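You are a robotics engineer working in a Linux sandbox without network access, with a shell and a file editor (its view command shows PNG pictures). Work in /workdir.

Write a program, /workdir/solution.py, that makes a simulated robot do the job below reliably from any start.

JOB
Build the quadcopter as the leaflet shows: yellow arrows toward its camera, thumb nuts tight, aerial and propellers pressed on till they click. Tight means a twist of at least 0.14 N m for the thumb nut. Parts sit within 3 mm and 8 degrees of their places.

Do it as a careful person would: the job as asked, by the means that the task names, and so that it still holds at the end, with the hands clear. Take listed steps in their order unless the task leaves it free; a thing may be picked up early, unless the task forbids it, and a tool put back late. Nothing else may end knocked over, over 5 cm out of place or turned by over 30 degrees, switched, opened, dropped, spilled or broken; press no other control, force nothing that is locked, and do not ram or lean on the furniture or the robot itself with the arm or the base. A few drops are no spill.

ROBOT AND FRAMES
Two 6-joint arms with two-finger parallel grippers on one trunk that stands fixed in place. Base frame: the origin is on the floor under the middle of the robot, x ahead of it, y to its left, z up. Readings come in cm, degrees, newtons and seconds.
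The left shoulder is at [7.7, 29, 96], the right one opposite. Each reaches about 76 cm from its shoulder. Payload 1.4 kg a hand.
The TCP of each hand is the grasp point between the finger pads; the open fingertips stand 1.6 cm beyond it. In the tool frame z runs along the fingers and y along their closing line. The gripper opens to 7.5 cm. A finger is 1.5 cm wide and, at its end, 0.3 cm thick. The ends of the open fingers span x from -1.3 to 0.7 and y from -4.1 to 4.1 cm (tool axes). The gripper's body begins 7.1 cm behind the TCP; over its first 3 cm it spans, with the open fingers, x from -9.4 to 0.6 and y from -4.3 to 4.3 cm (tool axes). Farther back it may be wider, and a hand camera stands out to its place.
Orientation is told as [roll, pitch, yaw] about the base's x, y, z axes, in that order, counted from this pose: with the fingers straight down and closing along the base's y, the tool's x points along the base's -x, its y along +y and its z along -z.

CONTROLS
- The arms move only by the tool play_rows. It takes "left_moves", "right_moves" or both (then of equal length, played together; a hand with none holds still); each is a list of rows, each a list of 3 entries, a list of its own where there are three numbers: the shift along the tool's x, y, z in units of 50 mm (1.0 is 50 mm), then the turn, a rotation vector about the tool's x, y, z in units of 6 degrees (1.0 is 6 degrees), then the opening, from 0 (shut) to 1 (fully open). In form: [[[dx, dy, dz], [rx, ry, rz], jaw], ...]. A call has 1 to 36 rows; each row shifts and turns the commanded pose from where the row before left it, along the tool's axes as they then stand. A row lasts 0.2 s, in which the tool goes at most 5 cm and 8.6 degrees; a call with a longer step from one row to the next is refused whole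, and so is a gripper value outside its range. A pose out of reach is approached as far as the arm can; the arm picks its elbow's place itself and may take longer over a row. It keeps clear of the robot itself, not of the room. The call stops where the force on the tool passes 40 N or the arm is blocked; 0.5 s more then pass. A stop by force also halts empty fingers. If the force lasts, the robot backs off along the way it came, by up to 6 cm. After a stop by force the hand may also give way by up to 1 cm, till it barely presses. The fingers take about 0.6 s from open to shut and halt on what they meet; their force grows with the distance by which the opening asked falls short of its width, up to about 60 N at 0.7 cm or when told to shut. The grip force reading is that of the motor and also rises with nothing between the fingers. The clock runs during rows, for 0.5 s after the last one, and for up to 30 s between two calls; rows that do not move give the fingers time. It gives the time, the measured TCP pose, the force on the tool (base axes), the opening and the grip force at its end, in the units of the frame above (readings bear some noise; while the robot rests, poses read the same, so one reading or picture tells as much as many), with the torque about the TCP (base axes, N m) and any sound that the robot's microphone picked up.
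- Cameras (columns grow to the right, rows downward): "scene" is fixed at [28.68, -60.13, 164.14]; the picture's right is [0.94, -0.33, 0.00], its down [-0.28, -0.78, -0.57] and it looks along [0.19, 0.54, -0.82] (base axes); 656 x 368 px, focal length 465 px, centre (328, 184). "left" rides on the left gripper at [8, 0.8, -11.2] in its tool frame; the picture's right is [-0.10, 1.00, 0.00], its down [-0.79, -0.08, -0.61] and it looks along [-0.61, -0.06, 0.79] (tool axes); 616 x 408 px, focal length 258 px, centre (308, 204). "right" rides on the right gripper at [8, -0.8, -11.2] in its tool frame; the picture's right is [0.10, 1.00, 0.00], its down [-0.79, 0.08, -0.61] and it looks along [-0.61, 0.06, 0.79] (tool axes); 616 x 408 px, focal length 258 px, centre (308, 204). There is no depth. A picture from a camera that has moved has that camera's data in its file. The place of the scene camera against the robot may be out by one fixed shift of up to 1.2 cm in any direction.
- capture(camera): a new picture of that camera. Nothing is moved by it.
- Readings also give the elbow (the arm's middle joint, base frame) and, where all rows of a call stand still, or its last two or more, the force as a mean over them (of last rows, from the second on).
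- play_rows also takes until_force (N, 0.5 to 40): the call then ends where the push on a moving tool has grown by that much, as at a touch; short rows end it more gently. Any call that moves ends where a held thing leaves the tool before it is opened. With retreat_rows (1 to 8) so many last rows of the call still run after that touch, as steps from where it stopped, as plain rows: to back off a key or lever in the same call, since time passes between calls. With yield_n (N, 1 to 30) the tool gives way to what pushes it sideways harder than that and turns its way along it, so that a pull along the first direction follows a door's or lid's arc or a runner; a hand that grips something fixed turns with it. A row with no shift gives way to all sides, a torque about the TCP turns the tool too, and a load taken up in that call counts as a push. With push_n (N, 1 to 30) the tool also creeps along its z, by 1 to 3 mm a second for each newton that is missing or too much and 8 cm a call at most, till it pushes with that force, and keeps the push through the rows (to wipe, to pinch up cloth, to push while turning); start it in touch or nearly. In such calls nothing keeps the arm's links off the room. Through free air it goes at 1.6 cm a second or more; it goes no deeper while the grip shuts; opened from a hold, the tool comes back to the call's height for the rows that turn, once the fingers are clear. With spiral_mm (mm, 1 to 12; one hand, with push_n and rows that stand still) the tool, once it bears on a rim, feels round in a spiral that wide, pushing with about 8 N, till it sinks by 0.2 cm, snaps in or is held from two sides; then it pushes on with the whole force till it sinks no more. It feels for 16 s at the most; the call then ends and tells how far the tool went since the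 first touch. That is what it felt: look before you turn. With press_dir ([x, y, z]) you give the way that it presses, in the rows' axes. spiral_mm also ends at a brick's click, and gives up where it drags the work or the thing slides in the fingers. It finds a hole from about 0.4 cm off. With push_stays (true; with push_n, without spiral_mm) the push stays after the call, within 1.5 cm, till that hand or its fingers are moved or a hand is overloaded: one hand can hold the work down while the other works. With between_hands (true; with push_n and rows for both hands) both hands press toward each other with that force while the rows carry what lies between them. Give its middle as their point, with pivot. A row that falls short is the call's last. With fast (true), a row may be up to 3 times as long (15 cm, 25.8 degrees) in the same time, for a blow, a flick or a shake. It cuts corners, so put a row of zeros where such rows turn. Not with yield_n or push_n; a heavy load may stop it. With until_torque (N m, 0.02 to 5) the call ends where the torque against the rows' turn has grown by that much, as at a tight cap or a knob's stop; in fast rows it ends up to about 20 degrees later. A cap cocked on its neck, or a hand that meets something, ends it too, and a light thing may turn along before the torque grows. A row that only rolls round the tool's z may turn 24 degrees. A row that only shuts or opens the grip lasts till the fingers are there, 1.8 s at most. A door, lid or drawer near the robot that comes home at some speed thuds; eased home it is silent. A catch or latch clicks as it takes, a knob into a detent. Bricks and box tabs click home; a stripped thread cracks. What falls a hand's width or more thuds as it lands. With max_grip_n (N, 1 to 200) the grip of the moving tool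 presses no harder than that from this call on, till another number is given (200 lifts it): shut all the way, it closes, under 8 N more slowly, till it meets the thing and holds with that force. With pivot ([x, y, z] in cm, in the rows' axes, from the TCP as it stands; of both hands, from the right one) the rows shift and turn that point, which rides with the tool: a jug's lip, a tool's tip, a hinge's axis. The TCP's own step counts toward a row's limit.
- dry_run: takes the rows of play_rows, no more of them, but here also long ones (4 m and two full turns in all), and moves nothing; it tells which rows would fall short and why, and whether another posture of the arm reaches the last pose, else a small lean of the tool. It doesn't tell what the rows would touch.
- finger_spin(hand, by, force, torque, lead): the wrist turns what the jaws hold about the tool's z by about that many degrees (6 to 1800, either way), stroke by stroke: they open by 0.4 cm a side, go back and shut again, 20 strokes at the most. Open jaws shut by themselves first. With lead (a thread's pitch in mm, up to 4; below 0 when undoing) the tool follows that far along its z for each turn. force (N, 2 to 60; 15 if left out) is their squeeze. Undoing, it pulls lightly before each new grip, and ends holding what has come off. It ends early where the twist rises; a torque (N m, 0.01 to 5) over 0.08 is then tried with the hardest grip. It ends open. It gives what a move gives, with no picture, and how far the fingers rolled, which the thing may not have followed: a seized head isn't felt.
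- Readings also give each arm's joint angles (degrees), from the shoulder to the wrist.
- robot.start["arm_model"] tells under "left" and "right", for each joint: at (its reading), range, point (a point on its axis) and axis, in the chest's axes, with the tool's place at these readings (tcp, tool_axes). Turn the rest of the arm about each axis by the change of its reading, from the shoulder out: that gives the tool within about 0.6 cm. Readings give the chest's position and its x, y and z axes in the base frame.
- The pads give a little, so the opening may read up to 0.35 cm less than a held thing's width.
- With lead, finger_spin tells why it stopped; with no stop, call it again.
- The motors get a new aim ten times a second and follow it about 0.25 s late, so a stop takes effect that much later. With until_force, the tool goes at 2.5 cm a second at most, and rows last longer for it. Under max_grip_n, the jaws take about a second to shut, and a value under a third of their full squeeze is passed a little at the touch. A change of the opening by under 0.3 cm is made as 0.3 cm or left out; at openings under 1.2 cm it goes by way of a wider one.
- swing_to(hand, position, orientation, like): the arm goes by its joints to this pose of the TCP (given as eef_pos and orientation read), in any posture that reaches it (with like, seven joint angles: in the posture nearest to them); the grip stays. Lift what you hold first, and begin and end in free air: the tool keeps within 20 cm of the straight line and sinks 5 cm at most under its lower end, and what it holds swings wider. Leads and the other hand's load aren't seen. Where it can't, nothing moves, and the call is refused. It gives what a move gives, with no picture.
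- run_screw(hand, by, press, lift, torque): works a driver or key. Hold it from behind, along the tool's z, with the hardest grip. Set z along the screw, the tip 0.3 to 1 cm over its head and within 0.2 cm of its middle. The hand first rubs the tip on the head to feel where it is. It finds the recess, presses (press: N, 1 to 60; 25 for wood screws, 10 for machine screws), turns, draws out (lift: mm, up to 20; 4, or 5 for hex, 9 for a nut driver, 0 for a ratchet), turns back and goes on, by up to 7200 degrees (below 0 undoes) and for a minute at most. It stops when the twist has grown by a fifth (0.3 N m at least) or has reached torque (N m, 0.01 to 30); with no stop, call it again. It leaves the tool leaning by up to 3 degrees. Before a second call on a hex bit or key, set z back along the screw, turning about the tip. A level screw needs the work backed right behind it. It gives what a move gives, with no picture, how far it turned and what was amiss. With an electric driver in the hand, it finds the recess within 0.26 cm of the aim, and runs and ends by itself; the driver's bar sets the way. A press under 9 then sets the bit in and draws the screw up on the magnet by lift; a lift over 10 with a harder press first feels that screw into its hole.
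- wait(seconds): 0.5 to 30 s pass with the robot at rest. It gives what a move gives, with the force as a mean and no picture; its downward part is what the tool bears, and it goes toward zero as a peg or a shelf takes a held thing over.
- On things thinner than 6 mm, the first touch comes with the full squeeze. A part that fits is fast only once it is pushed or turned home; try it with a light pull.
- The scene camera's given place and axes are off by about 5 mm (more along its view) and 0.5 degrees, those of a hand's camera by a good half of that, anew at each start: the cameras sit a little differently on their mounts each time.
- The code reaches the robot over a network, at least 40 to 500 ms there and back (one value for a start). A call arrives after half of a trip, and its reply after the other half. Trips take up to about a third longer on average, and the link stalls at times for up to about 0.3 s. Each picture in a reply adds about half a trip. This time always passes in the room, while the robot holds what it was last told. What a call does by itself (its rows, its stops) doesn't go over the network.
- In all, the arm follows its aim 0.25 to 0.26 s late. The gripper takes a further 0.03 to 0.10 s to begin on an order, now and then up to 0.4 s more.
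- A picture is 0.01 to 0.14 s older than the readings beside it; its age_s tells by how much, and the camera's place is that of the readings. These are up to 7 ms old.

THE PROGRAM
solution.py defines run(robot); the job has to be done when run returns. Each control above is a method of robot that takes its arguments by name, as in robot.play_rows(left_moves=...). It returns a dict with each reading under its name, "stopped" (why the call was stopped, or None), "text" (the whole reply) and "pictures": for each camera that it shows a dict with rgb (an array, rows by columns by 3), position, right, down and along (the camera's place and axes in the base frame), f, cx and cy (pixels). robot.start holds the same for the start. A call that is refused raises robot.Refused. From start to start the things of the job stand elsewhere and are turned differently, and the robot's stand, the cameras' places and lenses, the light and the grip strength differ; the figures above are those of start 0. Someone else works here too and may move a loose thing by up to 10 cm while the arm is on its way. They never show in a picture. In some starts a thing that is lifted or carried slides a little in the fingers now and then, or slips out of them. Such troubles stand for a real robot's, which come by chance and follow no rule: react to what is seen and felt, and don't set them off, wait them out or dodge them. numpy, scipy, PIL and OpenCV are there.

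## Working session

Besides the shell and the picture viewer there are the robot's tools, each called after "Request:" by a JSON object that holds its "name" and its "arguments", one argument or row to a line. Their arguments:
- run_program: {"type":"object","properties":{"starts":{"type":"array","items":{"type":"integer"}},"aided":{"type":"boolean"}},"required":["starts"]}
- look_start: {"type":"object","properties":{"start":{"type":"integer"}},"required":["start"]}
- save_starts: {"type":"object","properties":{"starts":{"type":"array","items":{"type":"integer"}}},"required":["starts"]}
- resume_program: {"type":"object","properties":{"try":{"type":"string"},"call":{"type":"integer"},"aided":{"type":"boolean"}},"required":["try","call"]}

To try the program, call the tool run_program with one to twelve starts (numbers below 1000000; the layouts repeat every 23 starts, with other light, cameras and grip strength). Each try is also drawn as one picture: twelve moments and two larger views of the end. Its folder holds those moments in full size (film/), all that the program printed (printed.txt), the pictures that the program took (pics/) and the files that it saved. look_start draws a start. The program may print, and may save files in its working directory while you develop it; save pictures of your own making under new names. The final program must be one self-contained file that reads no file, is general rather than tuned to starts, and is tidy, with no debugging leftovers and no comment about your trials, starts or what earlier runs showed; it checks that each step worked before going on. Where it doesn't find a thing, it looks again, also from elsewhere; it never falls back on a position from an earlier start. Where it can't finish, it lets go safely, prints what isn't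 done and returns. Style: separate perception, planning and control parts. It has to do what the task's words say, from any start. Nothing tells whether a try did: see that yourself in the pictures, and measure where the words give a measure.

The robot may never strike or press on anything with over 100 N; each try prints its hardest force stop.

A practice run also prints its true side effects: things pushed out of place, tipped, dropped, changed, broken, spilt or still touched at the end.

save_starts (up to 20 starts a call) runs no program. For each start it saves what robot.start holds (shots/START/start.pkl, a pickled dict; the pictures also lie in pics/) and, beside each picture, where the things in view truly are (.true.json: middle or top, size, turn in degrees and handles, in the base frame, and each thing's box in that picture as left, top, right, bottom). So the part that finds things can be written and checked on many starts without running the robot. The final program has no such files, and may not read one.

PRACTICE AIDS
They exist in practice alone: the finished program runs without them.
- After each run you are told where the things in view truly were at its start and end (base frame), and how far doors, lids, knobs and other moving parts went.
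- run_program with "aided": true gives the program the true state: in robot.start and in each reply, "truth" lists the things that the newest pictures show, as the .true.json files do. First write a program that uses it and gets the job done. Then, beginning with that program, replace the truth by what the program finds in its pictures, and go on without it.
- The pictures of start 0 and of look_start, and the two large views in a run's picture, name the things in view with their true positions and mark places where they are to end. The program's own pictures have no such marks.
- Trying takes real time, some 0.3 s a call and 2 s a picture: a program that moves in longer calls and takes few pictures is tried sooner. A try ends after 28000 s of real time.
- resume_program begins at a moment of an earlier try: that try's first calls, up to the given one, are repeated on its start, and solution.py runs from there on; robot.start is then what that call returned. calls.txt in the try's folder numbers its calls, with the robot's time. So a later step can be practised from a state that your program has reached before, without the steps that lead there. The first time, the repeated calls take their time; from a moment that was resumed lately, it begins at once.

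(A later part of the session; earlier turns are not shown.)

```bash
cd /workdir; cat src/80_job.py
```

```text
# ========================================================================= control: handling parts

class Handler:
    """Moves the hands about, looks with them, and takes parts up and puts them down."""
    HOVER = 3.0

    def __init__(self, robot):
        self.rig = Rig(robot)
        self.scene = self.planner = None

    def relief(self):
        return self.planner.fixed_relief(self.scene.loose) if self.planner else Relief([])

    def travel(self, hand, goal, opening, other_goal=None):
        """Takes a hand to a pose through free air, and the other one to its goal or out of the way; tells if it is there."""
        other = self.rig.other(hand)
        for _ in range(2):
            routes = self._routes(hand, goal, other_goal)
            if routes is None:
                return False
            moves = {hand: (routes[0], opening)} | ({other: (routes[1], FULL_OPENING)} if np.ptp(routes[1], axis=0).any() else {})
            if self.rig.follow(moves):
                break
        return norm(hand.tool[:3, 3] - goal[:3, 3]) < 2.5

    def _routes(self, hand, goal, other_goal):
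        """Routes of equal length for both hands, by way of poses at the sides if they would come too near."""
        other, relief = self.rig.other(hand), self.relief()

        def route(own, start, end):
            load = apply(own.held.pose, own.held.shape.cloud) if own.held else np.zeros((0, 3))
            return start[None] if start is end else route_between(own.chain, start, end, relief, load)

        if other_goal is None:
            roomy = arm_gaps(hand.chain, route(hand, hand.tool, goal), other.chain, other.tool[None]).min() > 3 * ARMS_APART
            other_goal = other.tool if roomy else home_pose(other.chain)
        for by_way_of in ([], [(hand.tool, aside_pose(other.chain))], [(aside_pose(hand.chain), aside_pose(other.chain))]):
            stops = [(hand.tool, other.tool), *by_way_of, (goal, other_goal)]
            legs = [staggered([hand.chain, other.chain], [route(hand, a[0], b[0]), route(other, a[1], b[1])])
                    for a, b in zip(stops, stops[1:])]
            if all(legs):
                return [np.concatenate(own) for own in zip(*legs)]
        return None

    def go_home(self):
        left, right = self.rig.hands
        self.travel(left, home_pose(left.chain), FULL_OPENING, home_pose(right.chain))

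    def look(self, *hands):
        views = self.rig.look(*hands)
        if self.scene:
            self.scene.balance(views)
        return views

    def look_from(self, stations):
        """Pictures from both hands at each of these pairs of poses."""
        views, (left, right) = [], self.rig.hands
        for left_goal, right_goal in stations:
            self.travel(left, left_goal, FULL_OPENING, right_goal)
            views += self.look(left, right)
        return views

    def survey(self, scatter):
        return self.look_from(survey_stations(self.relief(), scatter))

    def look_round(self, place, count):
        return self.look_from(round_of(self.scene.chains, place, count, self.relief()))

    def search(self, place=None):
        """Looks for missing parts: round the place where one was lost, then over the whole mat, then on the drone."""
        scene = self.scene
        if place is not None:
            place = np.r_[place[:2], MAT_TOP + 1]
            scene.search_near(self.look_round(place, 3), place)
        if place is None or any(map(scene.missing, LOOSE_KINDS)):
            scene.search(self.survey(1))
        if any(map(scene.missing, LOOSE_KINDS)):
            scene.search_near(self.look_round(scene.built[0].middle, 4), scene.built[0].middle)

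    def lose(self, part):
        self.scene.loose.remove(part)
        self.search(part.middle)

    def take(self, hand, move):
        """Grips the move's part and lifts it; tells whether the hand then holds it."""
        part, rig, scene = move.taking.part, self.rig, self.scene
        grasp = inverse(part.pose) @ move.taking.pose @ move.grip
        if not self._come_over(hand, part, grasp, move.taking.opening, move.grip):
            return False
        beside = moved(part.pose @ grasp, lead_in(part, grasp))
        rig.settle(hand, approach(beside, 1.4), 0.25 * (move.taking.opening - move.width), 0.5, 2)
        rig.glide(hand, moved(beside, 0.1 * Z), 0.5)
        rig.settle(hand, part.pose @ grasp, 0.12, 0.13, 3)
        miss = offset(hand.tool, part.pose @ grasp) * [1, 0, 1, 0, 1, 0]
        if norm(miss[:3]) < min(0.3 + 0.1 * part.failures, 0.6):
            rig.shut(hand, gently=part.kind in PROPELLERS and not move.leaving.slot)
        if hand.opening or abs(hand.stance.width - move.width + 0.1) > 0.35:
            part.failures += 1
            self.planner.blame(part.kind, move.grip)
            rig.open(hand, move.taking.opening)
            rig.glide(hand, moved(hand.tool, self.HOVER * Z))
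            if part.failures % 2:
                self.look_again(hand, part)
            else:
                self.lose(part)
            return False
        scene.loose.remove(part)
        hand.held = Body(part.shape, nudge(miss) @ inverse(move.grip), hand.side, part.kind)
        hand.grip, hand.held_width = inverse(hand.held.pose), hand.stance.width
        scene.carried.append(hand.held)
        rig.glide(hand, moved(hand.tool, self.HOVER * Z), 1.2)
        self.check_hold(hand)
        return True

    def _come_over(self, hand, part, grasp, opening, grip):
        """Brings the open hand over a part; tells whether its camera finds the part as it was planned for."""
        expected, scene = part.pose, self.scene
        if not self.travel(hand, approach(part.pose @ grasp, self.HOVER), opening):
            part.failures += 1
            return False
        first = self.look(hand)
        score = scene.refit(part, first, 0.35)
        if score < scene.DOUBTFUL:
            self.planner.blame(part.kind, grip)
            self.lose(part)
            return False
        if not part.kind.alike(part.pose, expected, 0.7, 8):
            part.failures += 1
            if part.failures > 2:
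                self.lose(part)
            return False
        self.rig.glide(hand, approach(part.pose @ grasp, 1.6))
        second = self.look(hand)
        scene.best_fit(part, [part.pose], first + second, (0.15, 0.15, 0.1), (3, 3, 6 / part.shape.radius))
        if agreement(part, second, scene.bodies) < score / 4:
            part.failures += 1
            self.rig.glide(hand, moved(hand.tool, self.HOVER * Z))
            self.look_again(hand, part)
            return False
        return True

    def look_again(self, hand, part):
        """Fits a lying part anew with the camera of the hand that is over it, and searches if that doesn't show it."""
        if self.scene.refit(part, self.look(hand), 0.4) < self.scene.DOUBTFUL:
            self.lose(part)

    def check_hold(self, hand):
        """Measures with the hand's own camera how its part lies in the fingers."""
        views, scene = self.look(hand), self.scene
        Fit(views, scene.bodies, Unknowns({hand.held: hand.hold_belief()}, [], [])).run(10, 6, 3)
        if agreement(hand.held, views, scene.bodies) < scene.CONVINCING and scene.find_in_hand(hand.held, views):
            hand.grip = inverse(hand.held.pose)

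    def adapted(self, hand, leaving, grip):
        """The way of leaving the held part that was planned for this grip, or another one if it has slid far."""
        slide = offset(np.eye(4), hand.held.pose @ grip)
        if norm(slide[:3]) < 0.35 and norm(slide[3:]) < rad(7):
            return leaving
        return self.planner.adapted(hand.chain, hand.held, hand.held_width, leaving)

    def release(self, hand):
        """Forgets the hold on a part; returns the part as it was last held."""
        part = Body(hand.held.shape, hand.part_pose, kind=hand.held.kind)
        self.scene.carried.remove(hand.held)
        hand.held = None
        return part

    def let_go(self, hand, play):
        """Opens the fingers and lifts the hand off the part, which it returns."""
        part = self.release(hand)
        self.rig.trace(hand, [hand.tool])
        self.rig.open(hand, hand.held_width + 0.1 + 2 * play)
        self.rig.glide(hand, moved(hand.tool, self.HOVER * Z))
        return part

    def put_down(self, hand, leaving):
        """Puts the held part down at a spot, if the hand gets there."""
        grip = inverse(hand.held.pose)
        if not self.travel(hand, moved(leaving.pose @ grip, self.HOVER * Z), 0):
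            return
        self.check_hold(hand)
        planned, leaving = leaving, self.adapted(hand, leaving, grip) or leaving
        tool = leaving.pose @ inverse(hand.held.pose)
        if leaving is not planned and not self.travel(hand, moved(tool, self.HOVER * Z), 0):
            return
        self.rig.glide(hand, moved(tool, 0.5 * Z))
        self.rig.settle(hand, moved(tool, 0.05 * Z), 0.25, 0.12, 2)
        part = self.let_go(hand, Grips.PLAY)
        part.pose = leaving.rest
        self.scene.loose.append(part)
        self.look_again(hand, part)

    def set_aside(self, hand):
        """Puts the held part on the mat: at a free spot, or else straight down where the hand is."""
        for _ in range(3):
            leaving = hand.held and self.planner.any_spot(hand.chain, hand.held.kind, inverse(hand.held.pose), hand.held_width, hand.part_pose)
            if leaving:
                self.put_down(hand, leaving)
        if hand.held:
            height = max(apply(hand.part_pose, hand.held.shape.corners)[:, 2].min() - MAT_TOP, 0.5)
            self.rig.trace(hand, moved(hand.tool, -np.arange(0, height, 0.4)[:, None] * Z), until_force=10)
            self.search(self.let_go(hand, Grips.PLAY).middle)


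# =========================================================================== control: fitting parts

class Fitter(Handler):
    """Puts held parts into their slots, and makes them fast."""
    NUT_WIDTH, NUT_TWIST, NUT_FOLLOWS = 2 * NUT.shape.high[0], 0.24, 0.9
    NUT_OPENING = NUT_WIDTH + 2 * Grips.LEAST_PLAY

    def fit(self, hand, leaving, grip):
        """Fits the held part in its slot, where it was to be left with this grip; tells whether that went at the first go."""
        slot, tries = leaving.slot, 0
        for _ in range(4):
            leaving, grip = self.adapted(hand, leaving, grip), inverse(hand.held.pose)
            if not (leaving and leaving.slot) or tries == 2:
                break
            seat = Seat(slot, inverse(slot.goal) @ leaving.pose)
            if not self.bring(hand, seat) or self.adapted(hand, leaving, grip) is not leaving:
                continue
            tries += 1
            if self.engage(hand, seat) and self.lower(hand, seat) and (not slot.kind.push or self.click_home(hand, seat)):
                self.leave(hand, seat)
                return tries == 1
            self.rig.trace(hand, [hand.tool])
            self.rig.glide(hand, seat.raised(slot.entry + 1.5) @ inverse(hand.held.pose), free=False)
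        return False

    def align(self, hand, seat, reach=6):
        """Measures with both cameras how the held part lies in the hand and stands to the part that is to bear it."""
        views, scene, host = self.look(*self.rig.hands), self.scene, seat.slot.host.part
        hosts = {} if host.kind is BASE else {host: host.belief(0.03, 0.5)}
        score = scene.measure({hand.held: hand.hold_belief()} | hosts, views, reach, 5, 3)[0]
        if score < scene.CONVINCING and scene.find_in_hand(hand.held, views):
            hand.grip = inverse(hand.held.pose)
            score = scene.measure({hand.held: hand.hold_belief()} | hosts, views, 5, 3)[0]
        return score > scene.FAINT

    def bring(self, hand, seat):
        """Takes the held part to just over its slot, with the other hand looking on; tells whether the cameras show it there."""
        entry, other = seat.slot.entry, self.rig.other(hand)
        tools = moved(seat.pose @ inverse(hand.held.pose), np.array([entry + 0.3, entry + 2.2, 0, entry + 5])[:, None] * Z)
        for margin in (3, 7, 0.5, np.inf):
            watch = watch_pose(other.chain, other.tool, apply(seat.pose, entry * Z), hand.chain, tools, hand.stance.width,
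                               self.relief(), self.scene.built, margin)
            if (watch is not None or margin == np.inf) and self.travel(hand, tools[1], 0, watch):
                self.rig.glide(hand, moved(tools[1], -Z))
                return self.align(hand, seat, 10)
        return False

    def engage(self, hand, seat):
        """Sets the held part on its post or into its socket; tells whether it has gone in."""
        rig, entry = self.rig, seat.slot.entry
        for attempt in range(3):
            rig.glide(hand, seat.raised(entry + 0.4) @ inverse(hand.held.pose))
            self.align(hand, seat)
            if hand.chain.room(seat.raised(np.array([0, entry])) @ inverse(hand.held.pose)).min() < 0:
                return False
            for aside in [0] + [0.15 * np.exp(1j * (attempt + 2.1 * k)) for k in range(3 * bool(attempt))]:
                mouth = moved(seat.raised(entry), [aside.real, aside.imag, 0])
                rig.settle(hand, moved(mouth, 0.25 * Z) @ inverse(hand.held.pose), 0.07, 0.15, 2)
                rig.press(hand, moved(mouth, np.array([0.1, 0, 0, 0, 0])[:, None] * Z), [0, 0, 1, 2, 3])
                sunk = seat.height_of(hand.part_pose) < entry - min(0.35, entry / 3)
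                if seat.aside_of(hand.part_pose) < 0.5 and (self.screw_on(hand, seat) if seat.slot.kind is NUT else sunk):
                    return True
                rig.press(hand, moved(mouth, np.array([0, 0.2, 0.3])[:, None] * Z), 0)
        return False

    def holds_fast(self, hand):
        """Whether the held part stays where it is under a light pull."""
        before = hand.part_pose
        self.rig.press(hand, moved(before, np.array([0, 0.4, 0.8, 1.2, 1.2])[:, None] * Z), 0)
        fast = hand.part_pose[2, 3] - before[2, 3] < 0.7
        self.rig.press(hand, [before] * 2, 0)
        return fast

    def screw_on(self, hand, seat):
        """Gives the held nut its first turn on the post; tells whether the thread has taken it."""
        poses = seat.raised(seat.height_of(hand.part_pose)) @ turn(Z, -FIRST_TWIST * np.array([0.25, 0.5, 0.75, 1, 1, 1]))
        self.rig.press(hand, hand.within_reach(poses @ inverse(hand.held.pose)) @ hand.held.pose, [3, 3, 3, 3, 1, 0])
        return self.holds_fast(hand)

    def lower(self, hand, seat):
        """Slides the held part down to its seat or catch, and wriggles it where it hangs; tells whether it has come there."""
        kind = seat.slot.kind
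        if kind is NUT:
            return True
        low_enough = 0.38 if kind.push else seat.slot.entry - 1.2 if kind is SPACER else 0.2
        for force in (2, 3, 4, 5):
            height = seat.height_of(hand.part_pose)
            heights = np.r_[np.arange(height, 0.8, -0.5), np.arange(min(height, 0.8), 0, -0.25), 0, 0]
            self.rig.press(hand, seat.raised(heights), np.r_[np.full(len(heights) - 1, force - 2), force])
            self.align(hand, seat, 8)
            height = seat.height_of(hand.part_pose)
            if seat.aside_of(hand.part_pose) > 0.5:
                return False
            if height < low_enough:
                return True
            phases = np.linspace(0, 4 * np.pi, 21)
            wriggle = turn(Z, rad(5) * np.sin(phases / 2)) @ turn(X, rad(2) * np.sin(phases)) @ turn(Y, rad(2) * np.sin(1.5 * phases))
            self.rig.press(hand, seat.raised(height) @ wriggle, np.minimum(np.arange(len(phases)) - 2, force))
        return False

    def click_home(self, hand, seat):
        """Presses the held part on, harder each time, till it clicks; tells whether it has, or at least holds a pull."""
        slot, at = seat.slot, seat.raised(seat.height_of(hand.part_pose))
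        for force in slot.kind.push * np.array([1, 1.2, 1.4, 1.6]):
            self.rig.heard = ""
            self.rig.press(hand, [at] * 12, force * np.array([0.3, 0.55, 0.75, 0.9, 1, 1, 1, 0.75, 0.5, 0.25, 0, 0]), slot.kind in PROPELLERS)
            slot.fast = "snap" in self.rig.heard or "click" in self.rig.heard
            if slot.fast:
                return True
        return self.holds_fast(hand)

    def leave(self, hand, seat):
        """Lets the part go. Unless it is fast, it counts as fitted only if the cameras then show it in its place."""
        slot, scene = seat.slot, self.scene
        slot.part = part = self.let_go(hand, Grips.LEAST_PLAY)
        scene.built.append(part)
        if slot.fast:
            part.pose = seat.pose
            return
        views = self.look(*self.rig.hands)
        if scene.measure({part: part.belief(0.2, 3)}, views, 10, 5, 3)[0] < scene.CONVINCING or not slot.holds(part.pose):
            scene.best_fit(part, [part.pose, *seat.raised(np.linspace(0, slot.entry, 6))], views, 0.2, 4)
        self.confirm([slot], views)

    def confirm(self, slots, views):
        """Takes the parts of these slots for loose ones again if the views don't show them in their places."""
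        for slot in slots:
            part = slot.part
            shown = agreement(part, views, self.scene.bodies) > self.scene.FAINT
            if not (shown and slot.holds(part.pose)):
                slot.part = None
                self.scene.built.remove(part)
                self.scene.loose.append(part)
                if not shown:
                    self.lose(part)

    def tighten(self, slot):
        """Runs a nut down its post and draws it up; it is fast once it resists the twist and is seen on its seat."""
        side, tools = self.planner.stroke(slot)
        hand, rig = self.rig.hand(side), self.rig
        slot.tightenings += 1
        if not self.travel(hand, moved(tools[-1], self.HOVER * Z), self.NUT_OPENING):
            return
        rig.glide(hand, moved(tools[-1], 1.9 * Z))
        height = max(self.gauge(hand, slot), THREAD_RUN * (slot.tightenings == 1))
        rig.settle(hand, moved(tools[-1], (height + 1.2) * Z), 0.12, 0.3, 2)
        rig.settle(hand, moved(tools[-1], height * Z), 0.15, 0.2, 3)
        resists = self.run_down(hand, tools, slot.part, height) and self.draw_up(hand, tools)
        rig.trace(hand, [hand.tool], self.NUT_OPENING)
        rig.glide(hand, moved(hand.tool, self.HOVER * Z))
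        slot.fast = self.gauge(hand, slot) < 0.25 and resists

    def gauge(self, hand, slot):
        """Measures with a hand's camera where that hand is, and how high a nut stands over its seat."""
        nut = slot.part
        nut.pose = moved(slot.goal, (nut.middle[2] - slot.goal[2, 3] - NUT_TALL / 2) * Z)
        self.scene.measure({nut: nut.belief((0.02, 0.02, 0.15), 0.5)}, self.look(hand), 8, 4, 3)
        return np.clip(nut.pose[2, 3] - slot.goal[2, 3], 0, slot.entry)

    def grips_nut(self, hand):
        return abs(hand.stance.width - self.NUT_WIDTH + 0.1) < 0.3

    def run_down(self, hand, tools, nut, height):
        """Turns a nut that stands so high down to its seat, with a light grip; tells whether the fingers have kept finding it."""
        advance = self.NUT_FOLLOWS * self.rig.STROKES * (len(tools) - 1) * STROKE_STEP * THREAD_PITCH / (2 * np.pi)
        for left in np.arange(height, -0.04, -advance):
            if self.rig.ratchet(hand, moved(tools, max(left, 0) * Z), self.NUT_OPENING, self.NUT_WIDTH - 0.45) or not self.grips_nut(hand):
                return False
            nut.pose = moved(nut.pose, -np.clip(left, 0, advance) * Z)
            if hand.twist > 0.8 * self.NUT_TWIST:
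                break
        return True

    def draw_up(self, hand, tools):
        """Gives a nut strokes with the hardest grip; tells whether two of them running have met the full twist."""
        firm = 0
        for _ in range(12):
            self.rig.regrip(hand, tools, self.NUT_OPENING)
            if not self.grips_nut(hand):
                break
            stopped = self.rig.trace(hand, hand.within_reach(tools[1:]), until_torque=self.NUT_TWIST)
            firm = firm + 1 if stopped and "torque" in stopped else 0
            if firm == 2 or stopped and not firm:
                break
        return firm == 2


# ================================================================================= control: the job

class Builder(Fitter):
    """Goes through the leaflet step by step, and looks each step over before the next."""
    MOST_ROUNDS, MOST_DEAD_ENDS, MOST_TIGHTENINGS = 110, 5, 4

    def __init__(self, robot):
        super().__init__(robot)
        self.steps, self.checked, self.dead_ends, self.shaken = [], 0, 0, False

    def begin(self):
        """Surveys the table; tells whether the base plate is found."""
        for scatter in (0, 1, 1):
            self.scene = Scene(self.survey(scatter), {hand.side: hand.chain for hand in self.rig.hands})
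            if self.scene.built:
                self.planner, self.steps = Planner(self.scene), leaflet_steps(self.scene.built[0])
                if any(map(self.scene.missing, LOOSE_KINDS)):
                    self.search()
                return True
        return False

    def build(self):
        """Works till all steps are checked or nothing more can be done, and ends with the hands empty and clear."""
        for _ in range(self.MOST_ROUNDS):
            if self.checked == len(self.steps) or self.dead_ends == self.MOST_DEAD_ENDS:
                break
            self.guarded(self.advance)
        self.guarded(self.empty_hands)
        self.go_home()

    def guarded(self, action):
        """Runs an action, and looks for the part if one slips out of the fingers on the way."""
        try:
            action()
        except Dropped as dropped:
            hand = dropped.args[0]
            self.planner.blame(hand.held.kind, hand.grip)
            place = self.let_go(hand, Grips.PLAY).middle
            self.search(place)
            self.doubt(place)
        except (self.rig.robot.Refused, ValueError) as error:
            print("A move was given up:", error)
            self.dead_ends += 1
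            for hand in self.rig.hands:
                self.rig.regain(hand)

    def doubt(self, place):
        """If something has gone amiss near the drone, has it found anew, and its last step looked over unless a nut holds it."""
        self.shaken |= norm((place - self.scene.built[0].middle)[:2]) < 16
        if self.shaken and not any(slot.fast for step in self.steps for slot in step):
            self.checked = min(self.checked, max(sum(all(slot.done for slot in step) for step in self.steps) - 1, 0))

    def empty_hands(self):
        for hand in self.rig.hands:
            if hand.held:
                self.set_aside(hand)

    def advance(self):
        """Does the next thing that the first unchecked step needs."""
        step = self.steps[self.checked]
        self.empty_hands()
        if self.shaken:
            self.scene.relocate(self.look_round(self.scene.built[0].middle, 2))
            self.shaken = False
        self.adopt(step)
        slack = [slot for slot in step if slot.kind is NUT and slot.part and not slot.fast and slot.tightenings < self.MOST_TIGHTENINGS]
        if slack:
            self.tighten(slack[0])
            self.inspect(slack[:1])
        elif all(slot.part for slot in step):
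            self.checked += self.inspect(step)
        elif move := self.planner.next_move(self.open_steps()):
            self.carry_out(move)
        else:
            self.dead_ends += 1
            self.search()

    def open_steps(self):
        return [slots for slots in ([slot for slot in step if not slot.part] for step in self.steps) if slots]

    def adopt(self, step):
        """Counts those parts as fitted that were taken for loose ones, but sit in their slots."""
        for slot, part in itertools.product(step, list(self.scene.loose)):
            if not slot.part and part.kind is slot.kind and (slot.fast or not slot.kind.push) and slot.holds(part.pose):
                slot.part = part
                self.scene.loose.remove(part)
                self.scene.built.append(part)

    def inspect(self, step):
        """Looks from all round at the parts of a step that aren't fast; tells whether they sit in their slots."""
        slots = [slot for slot in step if not slot.fast]
        if slots:
            views = self.look_round(np.mean([slot.part.middle for slot in slots], 0), 2)
            self.scene.relocate(views)
            self.scene.measure({slot.part: slot.part.belief(0.1, 2) for slot in slots}, views, 8, 4, 3)
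            self.confirm(slots, views)
        return all(slot.part for slot in step)

    def carry_out(self, move):
        hand, slot = self.rig.hand(move.side), move.leaving.slot
        if not self.take(hand, move):
            return
        if not slot:
            self.put_down(hand, self.adapted(hand, move.leaving, move.grip) or move.leaving)
            return
        slot.tried.append(move.leaving.pose @ move.grip)
        if not (self.fit(hand, move.leaving, move.grip) and slot.part):
            self.doubt(slot.goal[:3, 3])

    def undone(self):
        return [slot.name + (" isn't known to be fast" if slot.part else " isn't fitted") for step in self.steps for slot in step if not slot.done]


def run(robot):
    builder = Builder(robot)
    if builder.begin():
        builder.build()
        print("Not done: " + "; ".join(builder.undone()) + "." if builder.undone() else "The quadcopter is built.")
    else:
        print("Not done: the base plate wasn't found, so nothing was built.")
```

```bash
cd /workdir; sed -n 253,444p src/60_plan.py
```

```text
        own, tools = Relief([Body(self.kind.shape, at)]), at @ self.poses[found.grips] if spun else found.tools
        near, farther = own.gaps(tools, FINGERTIPS, (0, 1), found.openings)
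        costs = np.where((near > 0.1) & (np.abs(found.tools[:, 2, 1]) < 0.45), costs + 0.6 * (farther < 0.1) + 2 * np.maximum(0.3 - near, 0), np.inf)
        rows = np.flatnonzero(np.isfinite(costs))
        costs[rows] += relief.hand_cost(found.tools[rows], found.widths[rows], found.openings[rows])
        rows = np.flatnonzero(np.isfinite(costs))
        costs[rows[own.gaps(tools[rows], SHANKS, [0], found.openings[rows])[0] < 0.1]] = np.inf
        return Options(*(column[np.isfinite(costs)] for column in found._replace(costs=costs)))


grips_of = functools.cache(Grips)


# ================================================================================== planning: moves

# Where a part is taken up: its pose as the shut fingers have it, and how far they must open before.
Taking = collections.namedtuple("Taking", "part pose opening")
# Where a part is let go: at its slot, or at a spot where it will come to this rest.
Leaving = collections.namedtuple("Leaving", "pose slot rest")
# One pick and place. The grip is the tool's pose in the part's axes.
Move = collections.namedtuple("Move", "side grip width taking leaving cost")


class Table:
    """For each hand and grip, the cheapest way to take up or to leave a part."""

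    def __init__(self, kind):
        self.costs = np.full((len(SIDES), len(grips_of(kind).poses)), np.inf)
        self.ways = np.empty(self.costs.shape, object)

    def offer(self, hand, grips, costs, way):
        """Takes in rows of grips and costs; way gives what is to be kept for a row."""
        order = np.argsort(costs)
        for row in order[np.unique(grips[order], return_index=True)[1]]:
            if costs[row] < self.costs[hand, grips[row]]:
                self.costs[hand, grips[row]], self.ways[hand, grips[row]] = costs[row], way(row)


class Planner:
    """Finds the next move on a part's way to its slot, by free spots on the mat if need be.

    Ghosts are bodies that aren't there yet, but that a move should allow for.
    """
    MOVE_COST, CLEARING_COST = 3.0, 8.0

    def __init__(self, scene):
        self.scene, self.within_reach = scene, set()
        self.setbacks = {kind: np.zeros(len(grips_of(kind).poses)) for kind in LOOSE_KINDS}

    def blame(self, kind, grip):
        """Makes a grip that has missed or lost a part, and those like it, dearer from now on."""
        change = offset(grip, grips_of(kind).poses) / np.r_[[0.8] * 3, rad([20] * 3)]
        self.setbacks[kind] += np.exp(-np.sum(change ** 2, -1))

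    def fixed_relief(self, ghosts=(), without=None):
        scene = self.scene
        built = [body for body in scene.built if body is not without]
        return Relief([scene.mat, Body(SURROUNDINGS, scene.mat.pose), *scene.holders, *built, *ghosts])

    def loose_relief(self, *left_out):
        return Relief([body for body in self.scene.loose if body not in left_out])

    def next_move(self, steps):
        """The next move for these open slots of each step, or None if there is no way."""
        for part in self.scene.loose:
            if part not in self.within_reach:
                self.within_reach.add(part)
                move = self._shut_in(part, steps) and self._parking(part, steps, [])
                if move:
                    self.within_reach.remove(part)
                    return move
        farthest = max(slot.goal[0, 3] for slot in steps[0])
        for slots in ([slot for slot in steps[0] if slot.goal[0, 3] > farthest - 3], steps[0]):
            for kind in dict.fromkeys(slot.kind for slot in slots):
                parts = [part for part in self.scene.loose if part.kind is kind]
                takings = self._takings(parts, kind, self.fixed_relief())
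                leavings = self._fittings([slot for slot in slots if slot.kind is kind], [])
                if np.isinf(takings.costs.min() + leavings.costs.min()):
                    continue
                if (takings.costs + leavings.costs).min() > takings.costs.min() + leavings.costs.min() + self.MOVE_COST:
                    self._add_spots(parts, leavings, leavings, [])
                move = self._cleared(self._best(kind, takings, leavings) or self._fetching(kind, takings), steps, [])
                if move:
                    return move
        return None

    def adapted(self, chain, held, width, leaving):
        """The way of leaving a part that has slid in the fingers: at its slot if that can still be done, else at a spot."""
        kind, slot = held.kind, leaving.slot
        if slot:
            spins = rad(np.arange(-180, 180, 7.5) if kind.is_round or kind in PROPELLERS else np.zeros(1))
            poses, widths = leaving.pose @ turn(Z, spins), np.full(len(spins), width)
            tools = poses @ inverse(held.pose)
            costs = self.fixed_relief(self.scene.loose).hand_cost(moved(tools, (slot.left_at + 0.15) * Z), widths, widths + 2 * Grips.LEAST_PLAY)
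            costs += reach_cost(chain, tools, slot.entry + 0.5) + push_cost(chain, kind, poses, tools) + 2 * np.abs(spins)
            if costs.min() < (14 if kind is NUT else 8):
                return Leaving(poses[costs.argmin()], slot, None)
        return self.any_spot(chain, kind, inverse(held.pose), width, leaving.pose)

    def any_spot(self, chain, kind, grip, width, at):
        """A free and handy spot for a part that is now held so and at this pose; it is set as level as the hand allows."""
        twins = kind.rests[0] @ grips_of(kind).twins
        up = twins[np.argmax(twins[:, 2, :3] @ at[2, :3]), 2, :3]
        relief = self.fixed_relief(self.scene.loose)
        crowded, found = Relief([*self.scene.holders, *self.scene.built, *self.scene.loose]), []
        for share in (1, 0.75, 0.5, 0.25, 0):
            lying = laid(kind.shape, tipped(at, -up, share))
            if (lying @ grip)[2, 2] > -0.3:
                continue
            steps = self._free_places(kind, lying, crowded)[:800]
            fall = max(MAT_TOP + 0.3 - apply(lying @ grip, finger_points(width + 1))[:, 2].min(), 0)
            poses, widths = moved(steps @ lying, fall * Z), np.full(len(steps), width)
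            costs = relief.hand_cost(poses @ grip, widths, widths + 2 * Grips.PLAY) + reach_cost(chain, poses @ grip)
            costs += 0.15 * np.abs(steps[:, 0, 3] - 45) + 0.03 * norm(poses[:, :3, 3] - at[:3, 3], axis=1)
            costs += 5 * min(angle_between(up, lying[2, :3]), 1) + 4 * fall
            rest = settled(kind.shape, lying, kind.weight_at)
            found += [(costs[row], Leaving(poses[row], None, steps[row] @ rest)) for row in np.argsort(costs)[:1] if np.isfinite(costs[row])]
        return min(found, key=lambda item: item[0])[1] if found else None

    def _fetching(self, kind, takings):
        """A move that brings a part to a handier spot, by whichever grip can take it up."""
        grips = grips_of(kind)
        for hand, grip in np.transpose(np.unravel_index(np.argsort(takings.costs, None)[:6], takings.costs.shape)):
            taking = takings.ways[hand, grip]
            leaving = taking and self.any_spot(self.scene.chains[hand], kind, grips.poses[grip], grips.widths[grip], taking.pose)
            if leaving:
                return Move(SIDES[hand], grips.poses[grip], grips.widths[grip], taking, leaving, takings.costs[hand, grip])
        return None

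    def _ghosts(self, kind, steps):
        """The parts that will have been fitted when it is the turn of this kind."""
        before = itertools.takewhile(lambda slots: all(slot.kind is not kind for slot in slots), steps)
        return [Body(slot.kind.shape, slot.goal) for slots in before for slot in slots]

    def _shut_in(self, part, steps):
        """Whether a part will lie under those that are fitted before it, or be hard to get at past them."""
        ghosts = self._ghosts(part.kind, steps)
        now, then = (self._takings([part], part.kind, self.fixed_relief(more), Relief([])).costs.min() for more in ([], ghosts))
        return then > now + 1.5 or Relief(ghosts).gaps(part.pose[None], part.shape.cloud, [2])[0, 0] < 0

    def _parking(self, part, steps, waiting):
        """A move that puts a part where it is out of the way of the drone and of the waiting moves."""
        kind, ghosts = part.kind, self._ghosts(part.kind, steps)
        slots = [slot for slots in steps for slot in slots if slot.kind is kind]
        keep_clear = [Body(slot.kind.shape, slot.goal) for slot in steps[0]]
        for move in waiting:
            for at in (move.taking.pose, move.leaving.pose):
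                keep_clear += [Body(shape, at @ move.grip) for shape in (HAND, *FINGERS)] + [Body(move.taking.part.shape, at)]
        spots = Table(kind)
        self._add_spots([part], self._fittings(slots, ghosts), spots, ghosts, keep_clear)
        return self._cleared(self._best(kind, self._takings([part], kind, self.fixed_relief()), spots), steps, waiting)

    def _cleared(self, move, steps, waiting):
        """The move itself, or the one that takes away a loose part that is in its way."""
        if move is None:
            return None
        part = move.taking.part
        poses = np.array([move.taking.pose, move.leaving.pose])
        widths, openings = np.full(2, move.width), np.array([move.taking.opening, move.width + 2 * Grips.LEAST_PLAY])
        for other in self.scene.loose:
            if other is not part and norm(poses[:, :3, 3] - other.middle, axis=1).min() < 28:
                relief = Relief([other])
                if np.isinf(relief.hand_cost(poses @ move.grip, widths, openings).sum() + relief.part_cost(part.kind, poses[1:])[0]):
                    waits = len(waiting) > 2 or any(other is earlier.taking.part for earlier in waiting)
                    return None if waits else self._parking(other, steps, waiting + [move])
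        return move

    def _takings(self, parts, kind, fixed, loose=None):
        table, grips = Table(kind), grips_of(kind)
        for part in parts:
            found = grips.usable(grips.loosely(part.pose), part.pose, fixed)
            crowding = (loose or self.loose_relief(part)).hand_cost(found.tools, found.widths, found.openings)
            costs = found.costs + np.minimum(crowding, self.CLEARING_COST) + self.setbacks[kind][found.grips]
            costs += fixed.sight_cost(found.tools) + part.failures * RANDOM.uniform(0, 2, len(costs))
            for hand, chain in enumerate(self.scene.chains):
                table.offer(hand, found.grips, costs + reach_cost(chain, found.tools),
                            lambda row: Taking(part, found.poses[row], found.openings[row]))
        return table

    def _fittings(self, slots, ghosts):
        kind = slots[0].kind
        table, grips, fixed, loose = Table(kind), grips_of(kind), self.fixed_relief(ghosts), self.loose_relief()
        spins = rad(np.arange(0, 360, 15.0) if kind.is_round or kind in PROPELLERS else np.zeros(1))
        for slot in slots:
            goal = moved(slot.goal, slot.left_at * Z)
            found = grips.usable(grips.at(goal @ turn(Z, spins), play=Grips.LEAST_PLAY), goal, fixed, spun=True)
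            crowding = loose.hand_cost(found.tools, found.widths, found.openings)
            costs = found.costs + np.minimum(crowding, self.CLEARING_COST) + grips.fitting[found.grips]
            costs += repeat_cost(slot.tried, found.tools)
            if kind is NUT:
                costs += fixed.hand_cost(turn(Z, -FIRST_TWIST, goal[:3, 3]) @ found.tools, found.widths, found.openings)
            for hand, chain in enumerate(self.scene.chains):
```

```bash
cd /workdir; cat src/70_control.py src/55_scene.py
```

```text
# ==================================================================================== control: arms

class Dropped(Exception):
    """The part that a hand held has left its fingers."""


def twist_between(a, b):
    """The shift and the rotation vector from pose a to pose b, in the base frame."""
    return np.r_[b[:3, 3] - a[:3, 3], rotvec(b[:3, :3] @ a[:3, :3].T)]


def twisted(at, twist):
    return pose(Rotation.from_rotvec(twist[3:]).as_matrix() @ at[:3, :3], at[:3, 3] + twist[:3])


class Hand:
    """One arm: its newest readings, what it was last told, and the part that it holds.

    Each joint stays behind its command by its friction, in the sense of its last turn, and by its sag.
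    """
    FRICTION = rad([0.06, 0.42, 0.1, 0.1, 0.12, 0.09])

    def __init__(self, start, side):
        self.side, self.chain, self.opening, self.stance = side, Chain(start, side), FULL_OPENING, None
        self.take(start)
        self.command, self.sag = self.stance.read, np.zeros(6)
        self.held = self.grip = self.held_width = None

    @property
    def tool(self):
        return self.stance.tool

    @property
    def part_pose(self):
        return self.tool @ self.held.pose

    def take(self, reply):
        side, fix = self.side, self.stance.fix if self.stance else np.eye(4)
        self.stance = Stance(self.chain, read_pose(reply, side), read_joints(reply, side), reply[side + "_width"], fix)
        self.twist = reply[side + "_moment"][2]
        self.readings = [reply[side + name] for name in ("_eef_pos", "_orientation", "_joint angles")]

    def hold_belief(self):
        """That the held part lies between the pads as it was gripped, but may have slid a little along them."""
        return self.held.belief((0.2, 0.05, 0.2), (1.2, min(self.held.shape.radius, 4), 1.2), inverse(self.grip))

    def within_reach(self, route):
        """The route, halted where it would leave the arm's reach."""
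        reached = np.minimum.accumulate(self.chain.room(route @ inverse(self.stance.fix)) > -0.1).sum()
        return route[np.minimum(np.arange(len(route)), max(reached - 1, 0))]

    def commands_for(self, route):
        """The poses to tell the arm so that its tool truly follows the route."""
        return self.chain.command_for(self.chain.reachable(route @ inverse(self.stance.fix)))

    def led(self, route, forces=0.0, aslant=False):
        """The commands for a route that make up for sag and friction, and press the held part down with these forces."""
        commands = self.commands_for(route)
        joints, sense, senses = self.chain.solve(commands)[0], np.zeros(6), []
        for step in np.diff(joints, axis=0, prepend=[self.chain.solve(self.stance.read)[0]]):
            sense = np.clip(sense + step / (0.2 * self.FRICTION), -1, 1)
            senses.append(sense)
        ahead = joints + self.sag + np.array(senses) * self.FRICTION
        if self.held:
            ahead += np.reshape(forces, (-1, 1)) * self.chain.lead(joints, self.held.pose[:3, 3], aslant)
        return self._turned(commands, joints, self.chain.within_limits(ahead, rad(0.4), rad(7)))

    def _turned(self, poses, joints, other_joints):
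        return self.chain.forward(other_joints)[0] @ inverse(self.chain.forward(joints)[0]) @ poses

    def strays(self):
        """Whether the tool rests farther from its command than sag and friction account for."""
        miss = offset(self.command, self.stance.read)
        return norm(miss[:3]) > 2 or norm(miss[3:]) > rad(3)

    def learn(self, before, commands):
        """Takes in how far the joints have come to rest from where a free move should have left them."""
        expected = self.chain.solve(before)[0]
        for joints in self.chain.solve(np.array(commands))[0] - self.sag:
            expected = np.clip(expected, joints - self.FRICTION, joints + self.FRICTION)
        self.sag += 0.75 * np.clip(expected - self.chain.solve(self.stance.read)[0], -rad(1.5), rad(1.5))


class Rig:
    """Sends rows to both hands, takes pictures and keeps the readings."""
    ROWS, STROKES = 36, 6

    def __init__(self, robot):
        self.robot, self.heard = robot, ""
        self.hands = [Hand(robot.start, side) for side in SIDES]

    def hand(self, side):
        return self.hands[SIDES.index(side)]

    def other(self, hand):
        return self.hands[hand is self.hands[0]]

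    def play(self, moves, free=False, **options):
        """Plays lists of (commanded pose, opening) for one hand or both; tells why it was stopped, if it was."""
        before = {hand: hand.stance.read for hand in moves}
        rows = {hand.side: self._rows(hand, steps, 3 if "fast" in options else 1) for hand, steps in moves.items()}
        count = max(map(len, rows.values()))
        for own in rows.values():
            own += [[[0, 0, 0], [0, 0, 0], own[-1][2]]] * (count - len(own))
        size = math.ceil(count / math.ceil(count / self.ROWS))
        told = ""
        for first in range(0, count, size):
            reply = self.robot.play_rows(**{side + "_moves": own[first:first + size] for side, own in rows.items()}, **options)
            self._take(reply, moves)
            if reply["stopped"]:
                for hand in [] if "until_torque" in options else moves:
                    self.regain(hand)
                return reply["stopped"]
            told += reply["text"]
        for hand, steps in moves.items():
            if f"{hand.side} hand out of reach" in told:
                self.regain(hand)
            elif free and not hand.strays():
                hand.learn(before[hand], [command for command, _ in steps])
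        return None

    def regain(self, hand):
        """Ends any doubt about a hand's command by sending the arm to where it is."""
        position, orientation, joints = hand.readings
        hand.command = hand.stance.read
        with contextlib.suppress(self.robot.Refused):
            self._take(self.robot.swing_to(hand=hand.side, position=position, orientation=orientation, like=joints), [hand])

    def _take(self, reply, moving):
        self.heard += str(reply.get("heard", ""))
        for hand in self.hands:
            hand.take(reply)
            if hand in moving and reply["stopped"]:
                hand.command = hand.stance.read
        for hand in self.hands:
            if hand.held and hand.stance.width < (0.15 if "left the tool" in str(reply["stopped"]) else 0.4 * hand.held_width - 0.1):
                raise Dropped(hand)

    @staticmethod
    def _rows(hand, steps, pace):
        """The rows to these steps. The robot counts in hundredths of a cm and of a degree, so each row makes up for the last."""
        rows = []
        for target, opening in steps:
            way = offset(hand.command, target)
            for command in blend(hand.command, target, max(1, math.ceil(max(norm(way[:3]) / 4.9, norm(way[3:]) / rad(8.5)) / pace))):
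                step = offset(hand.command, command)
                cm, degrees = step[:3].round(2), np.degrees(step[3:]).round(2)
                rows.append([(cm / 5).tolist(), (degrees / 6).tolist(), float(min(opening / FULL_OPENING, 1))])
                hand.command, hand.opening = hand.command @ nudge(np.r_[cm, rad(degrees)]), opening
        return rows

    def follow(self, routes):
        """Moves hands along routes through free air, each to end with its opening; tells whether all went well."""
        moves = {}
        for hand, (route, opening) in routes.items():
            hand.stance.fix = np.eye(4)
            commands = hand.commands_for(route)
            moves[hand] = [(command, hand.opening if k < 2 else opening) for k, command in enumerate([*commands, commands[-1]])]
        if self.play(moves, free=True):
            return False
        astray = [hand for hand in moves if hand.strays()]
        for hand in astray:
            self.regain(hand)
        return not astray

    def trace(self, hand, route, opening=None, free=False, **options):
        """Leads a hand along a short route, a pose a row; given an opening, the fingers go there first."""
        first = [] if opening is None else [(hand.command, opening)]
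        opening = hand.opening if opening is None else opening
        return self.play({hand: first + [(command, opening) for command in hand.led(np.array(route))]}, free, **options)

    def glide(self, hand, target, speed=0.8, free=True):
        """Moves a hand straight to a near target, by up to so many cm a row and easing out."""
        way = twist_between(hand.tool, target)
        count = math.ceil(max(norm(way[:3]), 12 * norm(way[3:])) / speed + 1.2)
        shares = 1 - (1 - np.arange(1, count + 1) / count) ** 1.6
        return self.trace(hand, [twisted(hand.tool, share * way) for share in shares], free=free)

    def settle(self, hand, target, level=0.06, height=0.12, tries=4):
        """Glides to a target till the readings put the TCP that near to it; tells whether they do."""
        for attempt in range(tries + 1):
            miss = twist_between(hand.tool, target)
            if norm(miss[:2]) < level and abs(miss[2]) < height and norm(miss[3:]) < rad(0.6):
                return True
            if attempt == tries or self.glide(hand, target):
                return False

    def press(self, hand, poses, forces, aslant=False):
        """Takes the held part through these poses while it presses down with these forces."""
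        return self.play({hand: [(command, 0) for command in hand.led(np.array(poses) @ inverse(hand.held.pose), forces, aslant)]})

    def ratchet(self, hand, tools, opening, squeeze):
        """Swings a hand from the last of these poses back to the first with one opening and on with the other, over and over."""
        first, middle, last = tools[[0, len(tools) // 2, -1]]
        route = np.array([middle, first, first, middle, last, last] * self.STROKES)
        return self.play({hand: list(zip(hand.led(route), ([opening] * 3 + [squeeze] * 3) * self.STROKES))}, fast=True)

    def regrip(self, hand, tools, opening):
        """Opens a hand that is at one of these poses, takes it back through them to the first, and shuts it."""
        nearest = np.argmin(angle_between(tools[:, :3, 1], hand.tool[:3, 1]))
        self.trace(hand, tools[nearest::-1], opening, free=True)
        self.shut(hand, rows=1)

    def shut(self, hand, gently=False, rows=4):
        self.play({hand: [(hand.command, 0)] * rows}, max_grip_n=20 if gently else 200)

    def open(self, hand, opening):
        self.play({hand: [(hand.command, opening)]})

    def look(self, *hands):
        stances = {hand.side: hand.stance for hand in self.hands}
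        return [View(self.robot.capture(camera=hand.side)["pictures"][hand.side], hand.side, stances) for hand in hands]


class Scene:
    """What the pictures have shown: the mat and its holders, the drone so far, and the loose and carried parts."""
    FAINT, DOUBTFUL, CONVINCING = 0.06, 0.09, 0.22

    def __init__(self, views, chains):
        self.chains = list(chains.values())
        calibrate_on_features(views, chains)
        self.mat, self.holders, self.built, self.loose, self.carried = find_mat(views), [], [], [], []
        self.bare = grid(np.arange(-16, 17.0), np.arange(-41, 42.0), [0]).reshape(-1, 3)
        self.mat_colours = {}
        self.balance(views)
        Fit(views, self.bodies, Unknowns({self.mat: self.mat.belief(1.5, 2)}, [], [])).run(30, 24, 14, 8)
        self.calibrate(views, 8, 4)
        self.holders = [Body(shape, self.mat.pose @ at) for shape, at in HOLDERS]
        evidence = self.evidence(views)
        self.built = find(BASE, 1, evidence, views, self.bodies, lifts=[0])
        evidence.explain(*self.built)
        self.find_missing(evidence, views)
        self.calibrate(views, 4, 3)
        for base in self.built:
            base.pose = shift(*base.pose[:3, 3]) @ turn(Z, heading(base.pose[:3, 0]))

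    @property
    def bodies(self):
        return [self.mat, *self.holders, *self.built, *self.loose, *self.carried]

    def missing(self, kind):
        return kind.count - sum(body.kind is kind for body in self.bodies)

    def balance(self, views):
        """Sets the white balance of views; one that shows too little of the mat gets that of its camera's last."""
        for view in views:
            if take_mat_colour(view, apply(self.mat.pose, self.bare)):
                self.mat_colours[view.side] = view.mat_colour
            view.mat_colour = self.mat_colours.get(view.side, view.mat_colour)

    def calibrate(self, views, *reaches):
        """Fits the arms' calibration and all bodies at once, with the mat level at its height."""
        level = shift(*self.mat.pose[:2, 3], MAT_TOP) @ turn(Z, heading(self.mat.pose[:3, 0]))
        beliefs = {body: body.belief(0.5, 10) for body in self.bodies}
        beliefs[self.mat] = level, np.diag(np.array([3, 3, 0.005, 1e-4, 1e-4, 0.1]) ** -2)
        Fit(views, self.bodies, Unknowns(beliefs, [view.stance for view in views], self.chains)).run(*reaches)

    def evidence(self, views):
        """What the views show on and round the mat, besides the bodies that are known."""
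        corners = apply(self.mat.pose, self.mat.shape.corners)
        evidence = Evidence(views, (*corners.min(0)[:2] - [4, 8], MAT_TOP - 0.2), (*corners.max(0)[:2] + 8, MAT_TOP + 4.6))
        evidence.explain(*self.bodies[1:])
        return evidence

    def find_missing(self, evidence, views, *ways_of_lying):
        """Adds the missing parts that the views show: first those that stand out, then fainter ones."""
        for evidence.least in (0.2, 0.1):
            for kind in filter(self.missing, LOOSE_KINDS):
                for part in find(kind, self.missing(kind), evidence, views, self.bodies, *ways_of_lying):
                    self.loose.append(part)
                    evidence.explain(part)

    def review(self, views):
        """Fits the loose parts that these views show well, and forgets those that they don't bear out."""
        for part in list(self.loose):
            best = views_of(part, views, self.bodies, 4, 1 / 60)
            if len(best) > 1 and self.refit(part, best, 0.3) < self.DOUBTFUL:
                self.loose.remove(part)

    def search(self, views):
        """Looks for the missing parts as they may lie on and round the mat."""
        self.review(views)
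        self.find_missing(self.evidence(views), views)

    def search_near(self, views, place):
        """Looks for the missing parts round a place, where they may also lie aslant or on the drone."""
        self.review(views)
        top = max(apply(body.pose, body.shape.high)[2] for body in self.built) if norm(place - self.built[0].middle) < 25 else MAT_TOP + 1.6
        evidence = Evidence(views, (*place[:2] - 18, MAT_TOP - 0.2), (*place[:2] + 18, top + 4))
        evidence.explain(*self.bodies[1:])
        tilts = [np.eye(4), *(turn(axis, rad(22)) for axis in (X, -X, Y, -Y))]
        self.find_missing(evidence, views, np.arange(-0.5, min(top - MAT_TOP, 7.2), 0.45), tilts)

    def best_fit(self, part, poses, views, shift_spread, turn_spread):
        """Fits a part from each of these poses and keeps the fit that agrees best; tells how well that is."""
        fits = []
        for part.pose in poses:
            Fit(views, self.bodies, Unknowns({part: part.belief(shift_spread, turn_spread)}, [], [])).run(round(6 + 25 * np.max(shift_spread)), 7, 4)
            fits.append((agreement(part, views, self.bodies), part.pose))
        score, part.pose = max(fits, key=lambda fit: fit[0])
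        return score

    def refit(self, part, views, spread):
        """Fits a lying part, which is taken to have rolled or gone far only if that agrees clearly better; tells how well it agrees."""
        before, spin = part.pose, 40 * spread / part.shape.radius
        score = self.best_fit(part, [before], views, (0.55 * spread, 0.55 * spread, 0.15), (3, 3, spin))
        others = part.kind.rolled(before) if score < self.CONVINCING or part.kind in PROPELLERS else []
        if score < self.CONVINCING:
            others += [moved(before, 1.5 * spread * np.array([a, b, 0])) for a, b in [(0, 0), *CORNERS]]
        if others:
            near, rival = part.pose, self.best_fit(part, others, views, (spread, spread, 0.1), (3, 3, spin))
            if rival > 1.25 * score + 0.03:
                return rival
            part.pose = near
        return score

    def relocate(self, views):
        """Follows the mat with all that lies on it, and the drone, if the views show that they have been pushed."""
        for bodies, marks in (([self.mat, *self.holders, *self.loose], 1 + len(self.holders)), (self.built, 5)):
            whole, marked = Group(bodies), Group(bodies[:marks])
            before = whole.pose
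            Fit(views, self.bodies, Unknowns({marked: marked.belief((1.5, 1.5, 0.2), (2, 2, 5))}, [], [])).run(22, 14, 8, 4)
            found, marked.pose = marked.pose, before
            if norm((found - before)[:3, 3]) > 0.5 or norm(rotvec(inverse(before) @ found)) > rad(3):
                whole.pose = found

    def measure(self, beliefs, views, *reaches):
        """Fits parts together with the stances of the arms, by the drone as it stands; tells how well each agrees."""
        stances = [stance for view in views for stance in view.stances.values()]
        Fit(views, self.bodies, Unknowns(beliefs, stances, []), self.built).run(*reaches)
        return [agreement(part, views, self.bodies) for part in beliefs]

    def find_in_hand(self, part, views):
        """Tries whether a carried part has slid or swung far between the pads; tells if the views clearly show that."""
        before, to_beat, pads = part.pose, max(agreement(part, views, self.bodies), 0.12) + 0.07, np.array([0, 0, 0.9])
        slides = [shift(x, 0, z) for x, z in ((0, 0), (0.6, 0), (-0.6, 0), (0, 0.6))]
        swings = turn(Y, rad([10, -10, 20, -20, 35, -35, 55, -55, 80, -80]), pads)
        spins = [] if part.kind.is_round else turn(part.pose[:3, 2], rad([12, -12, 30, -30]), pads)
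        if self.best_fit(part, np.array([*slides, *swings, *spins]) @ before, views, (0.3, 0.06, 0.3), (3, 8, 3)) < to_beat:
            part.pose = before
        return part.pose is not before
```

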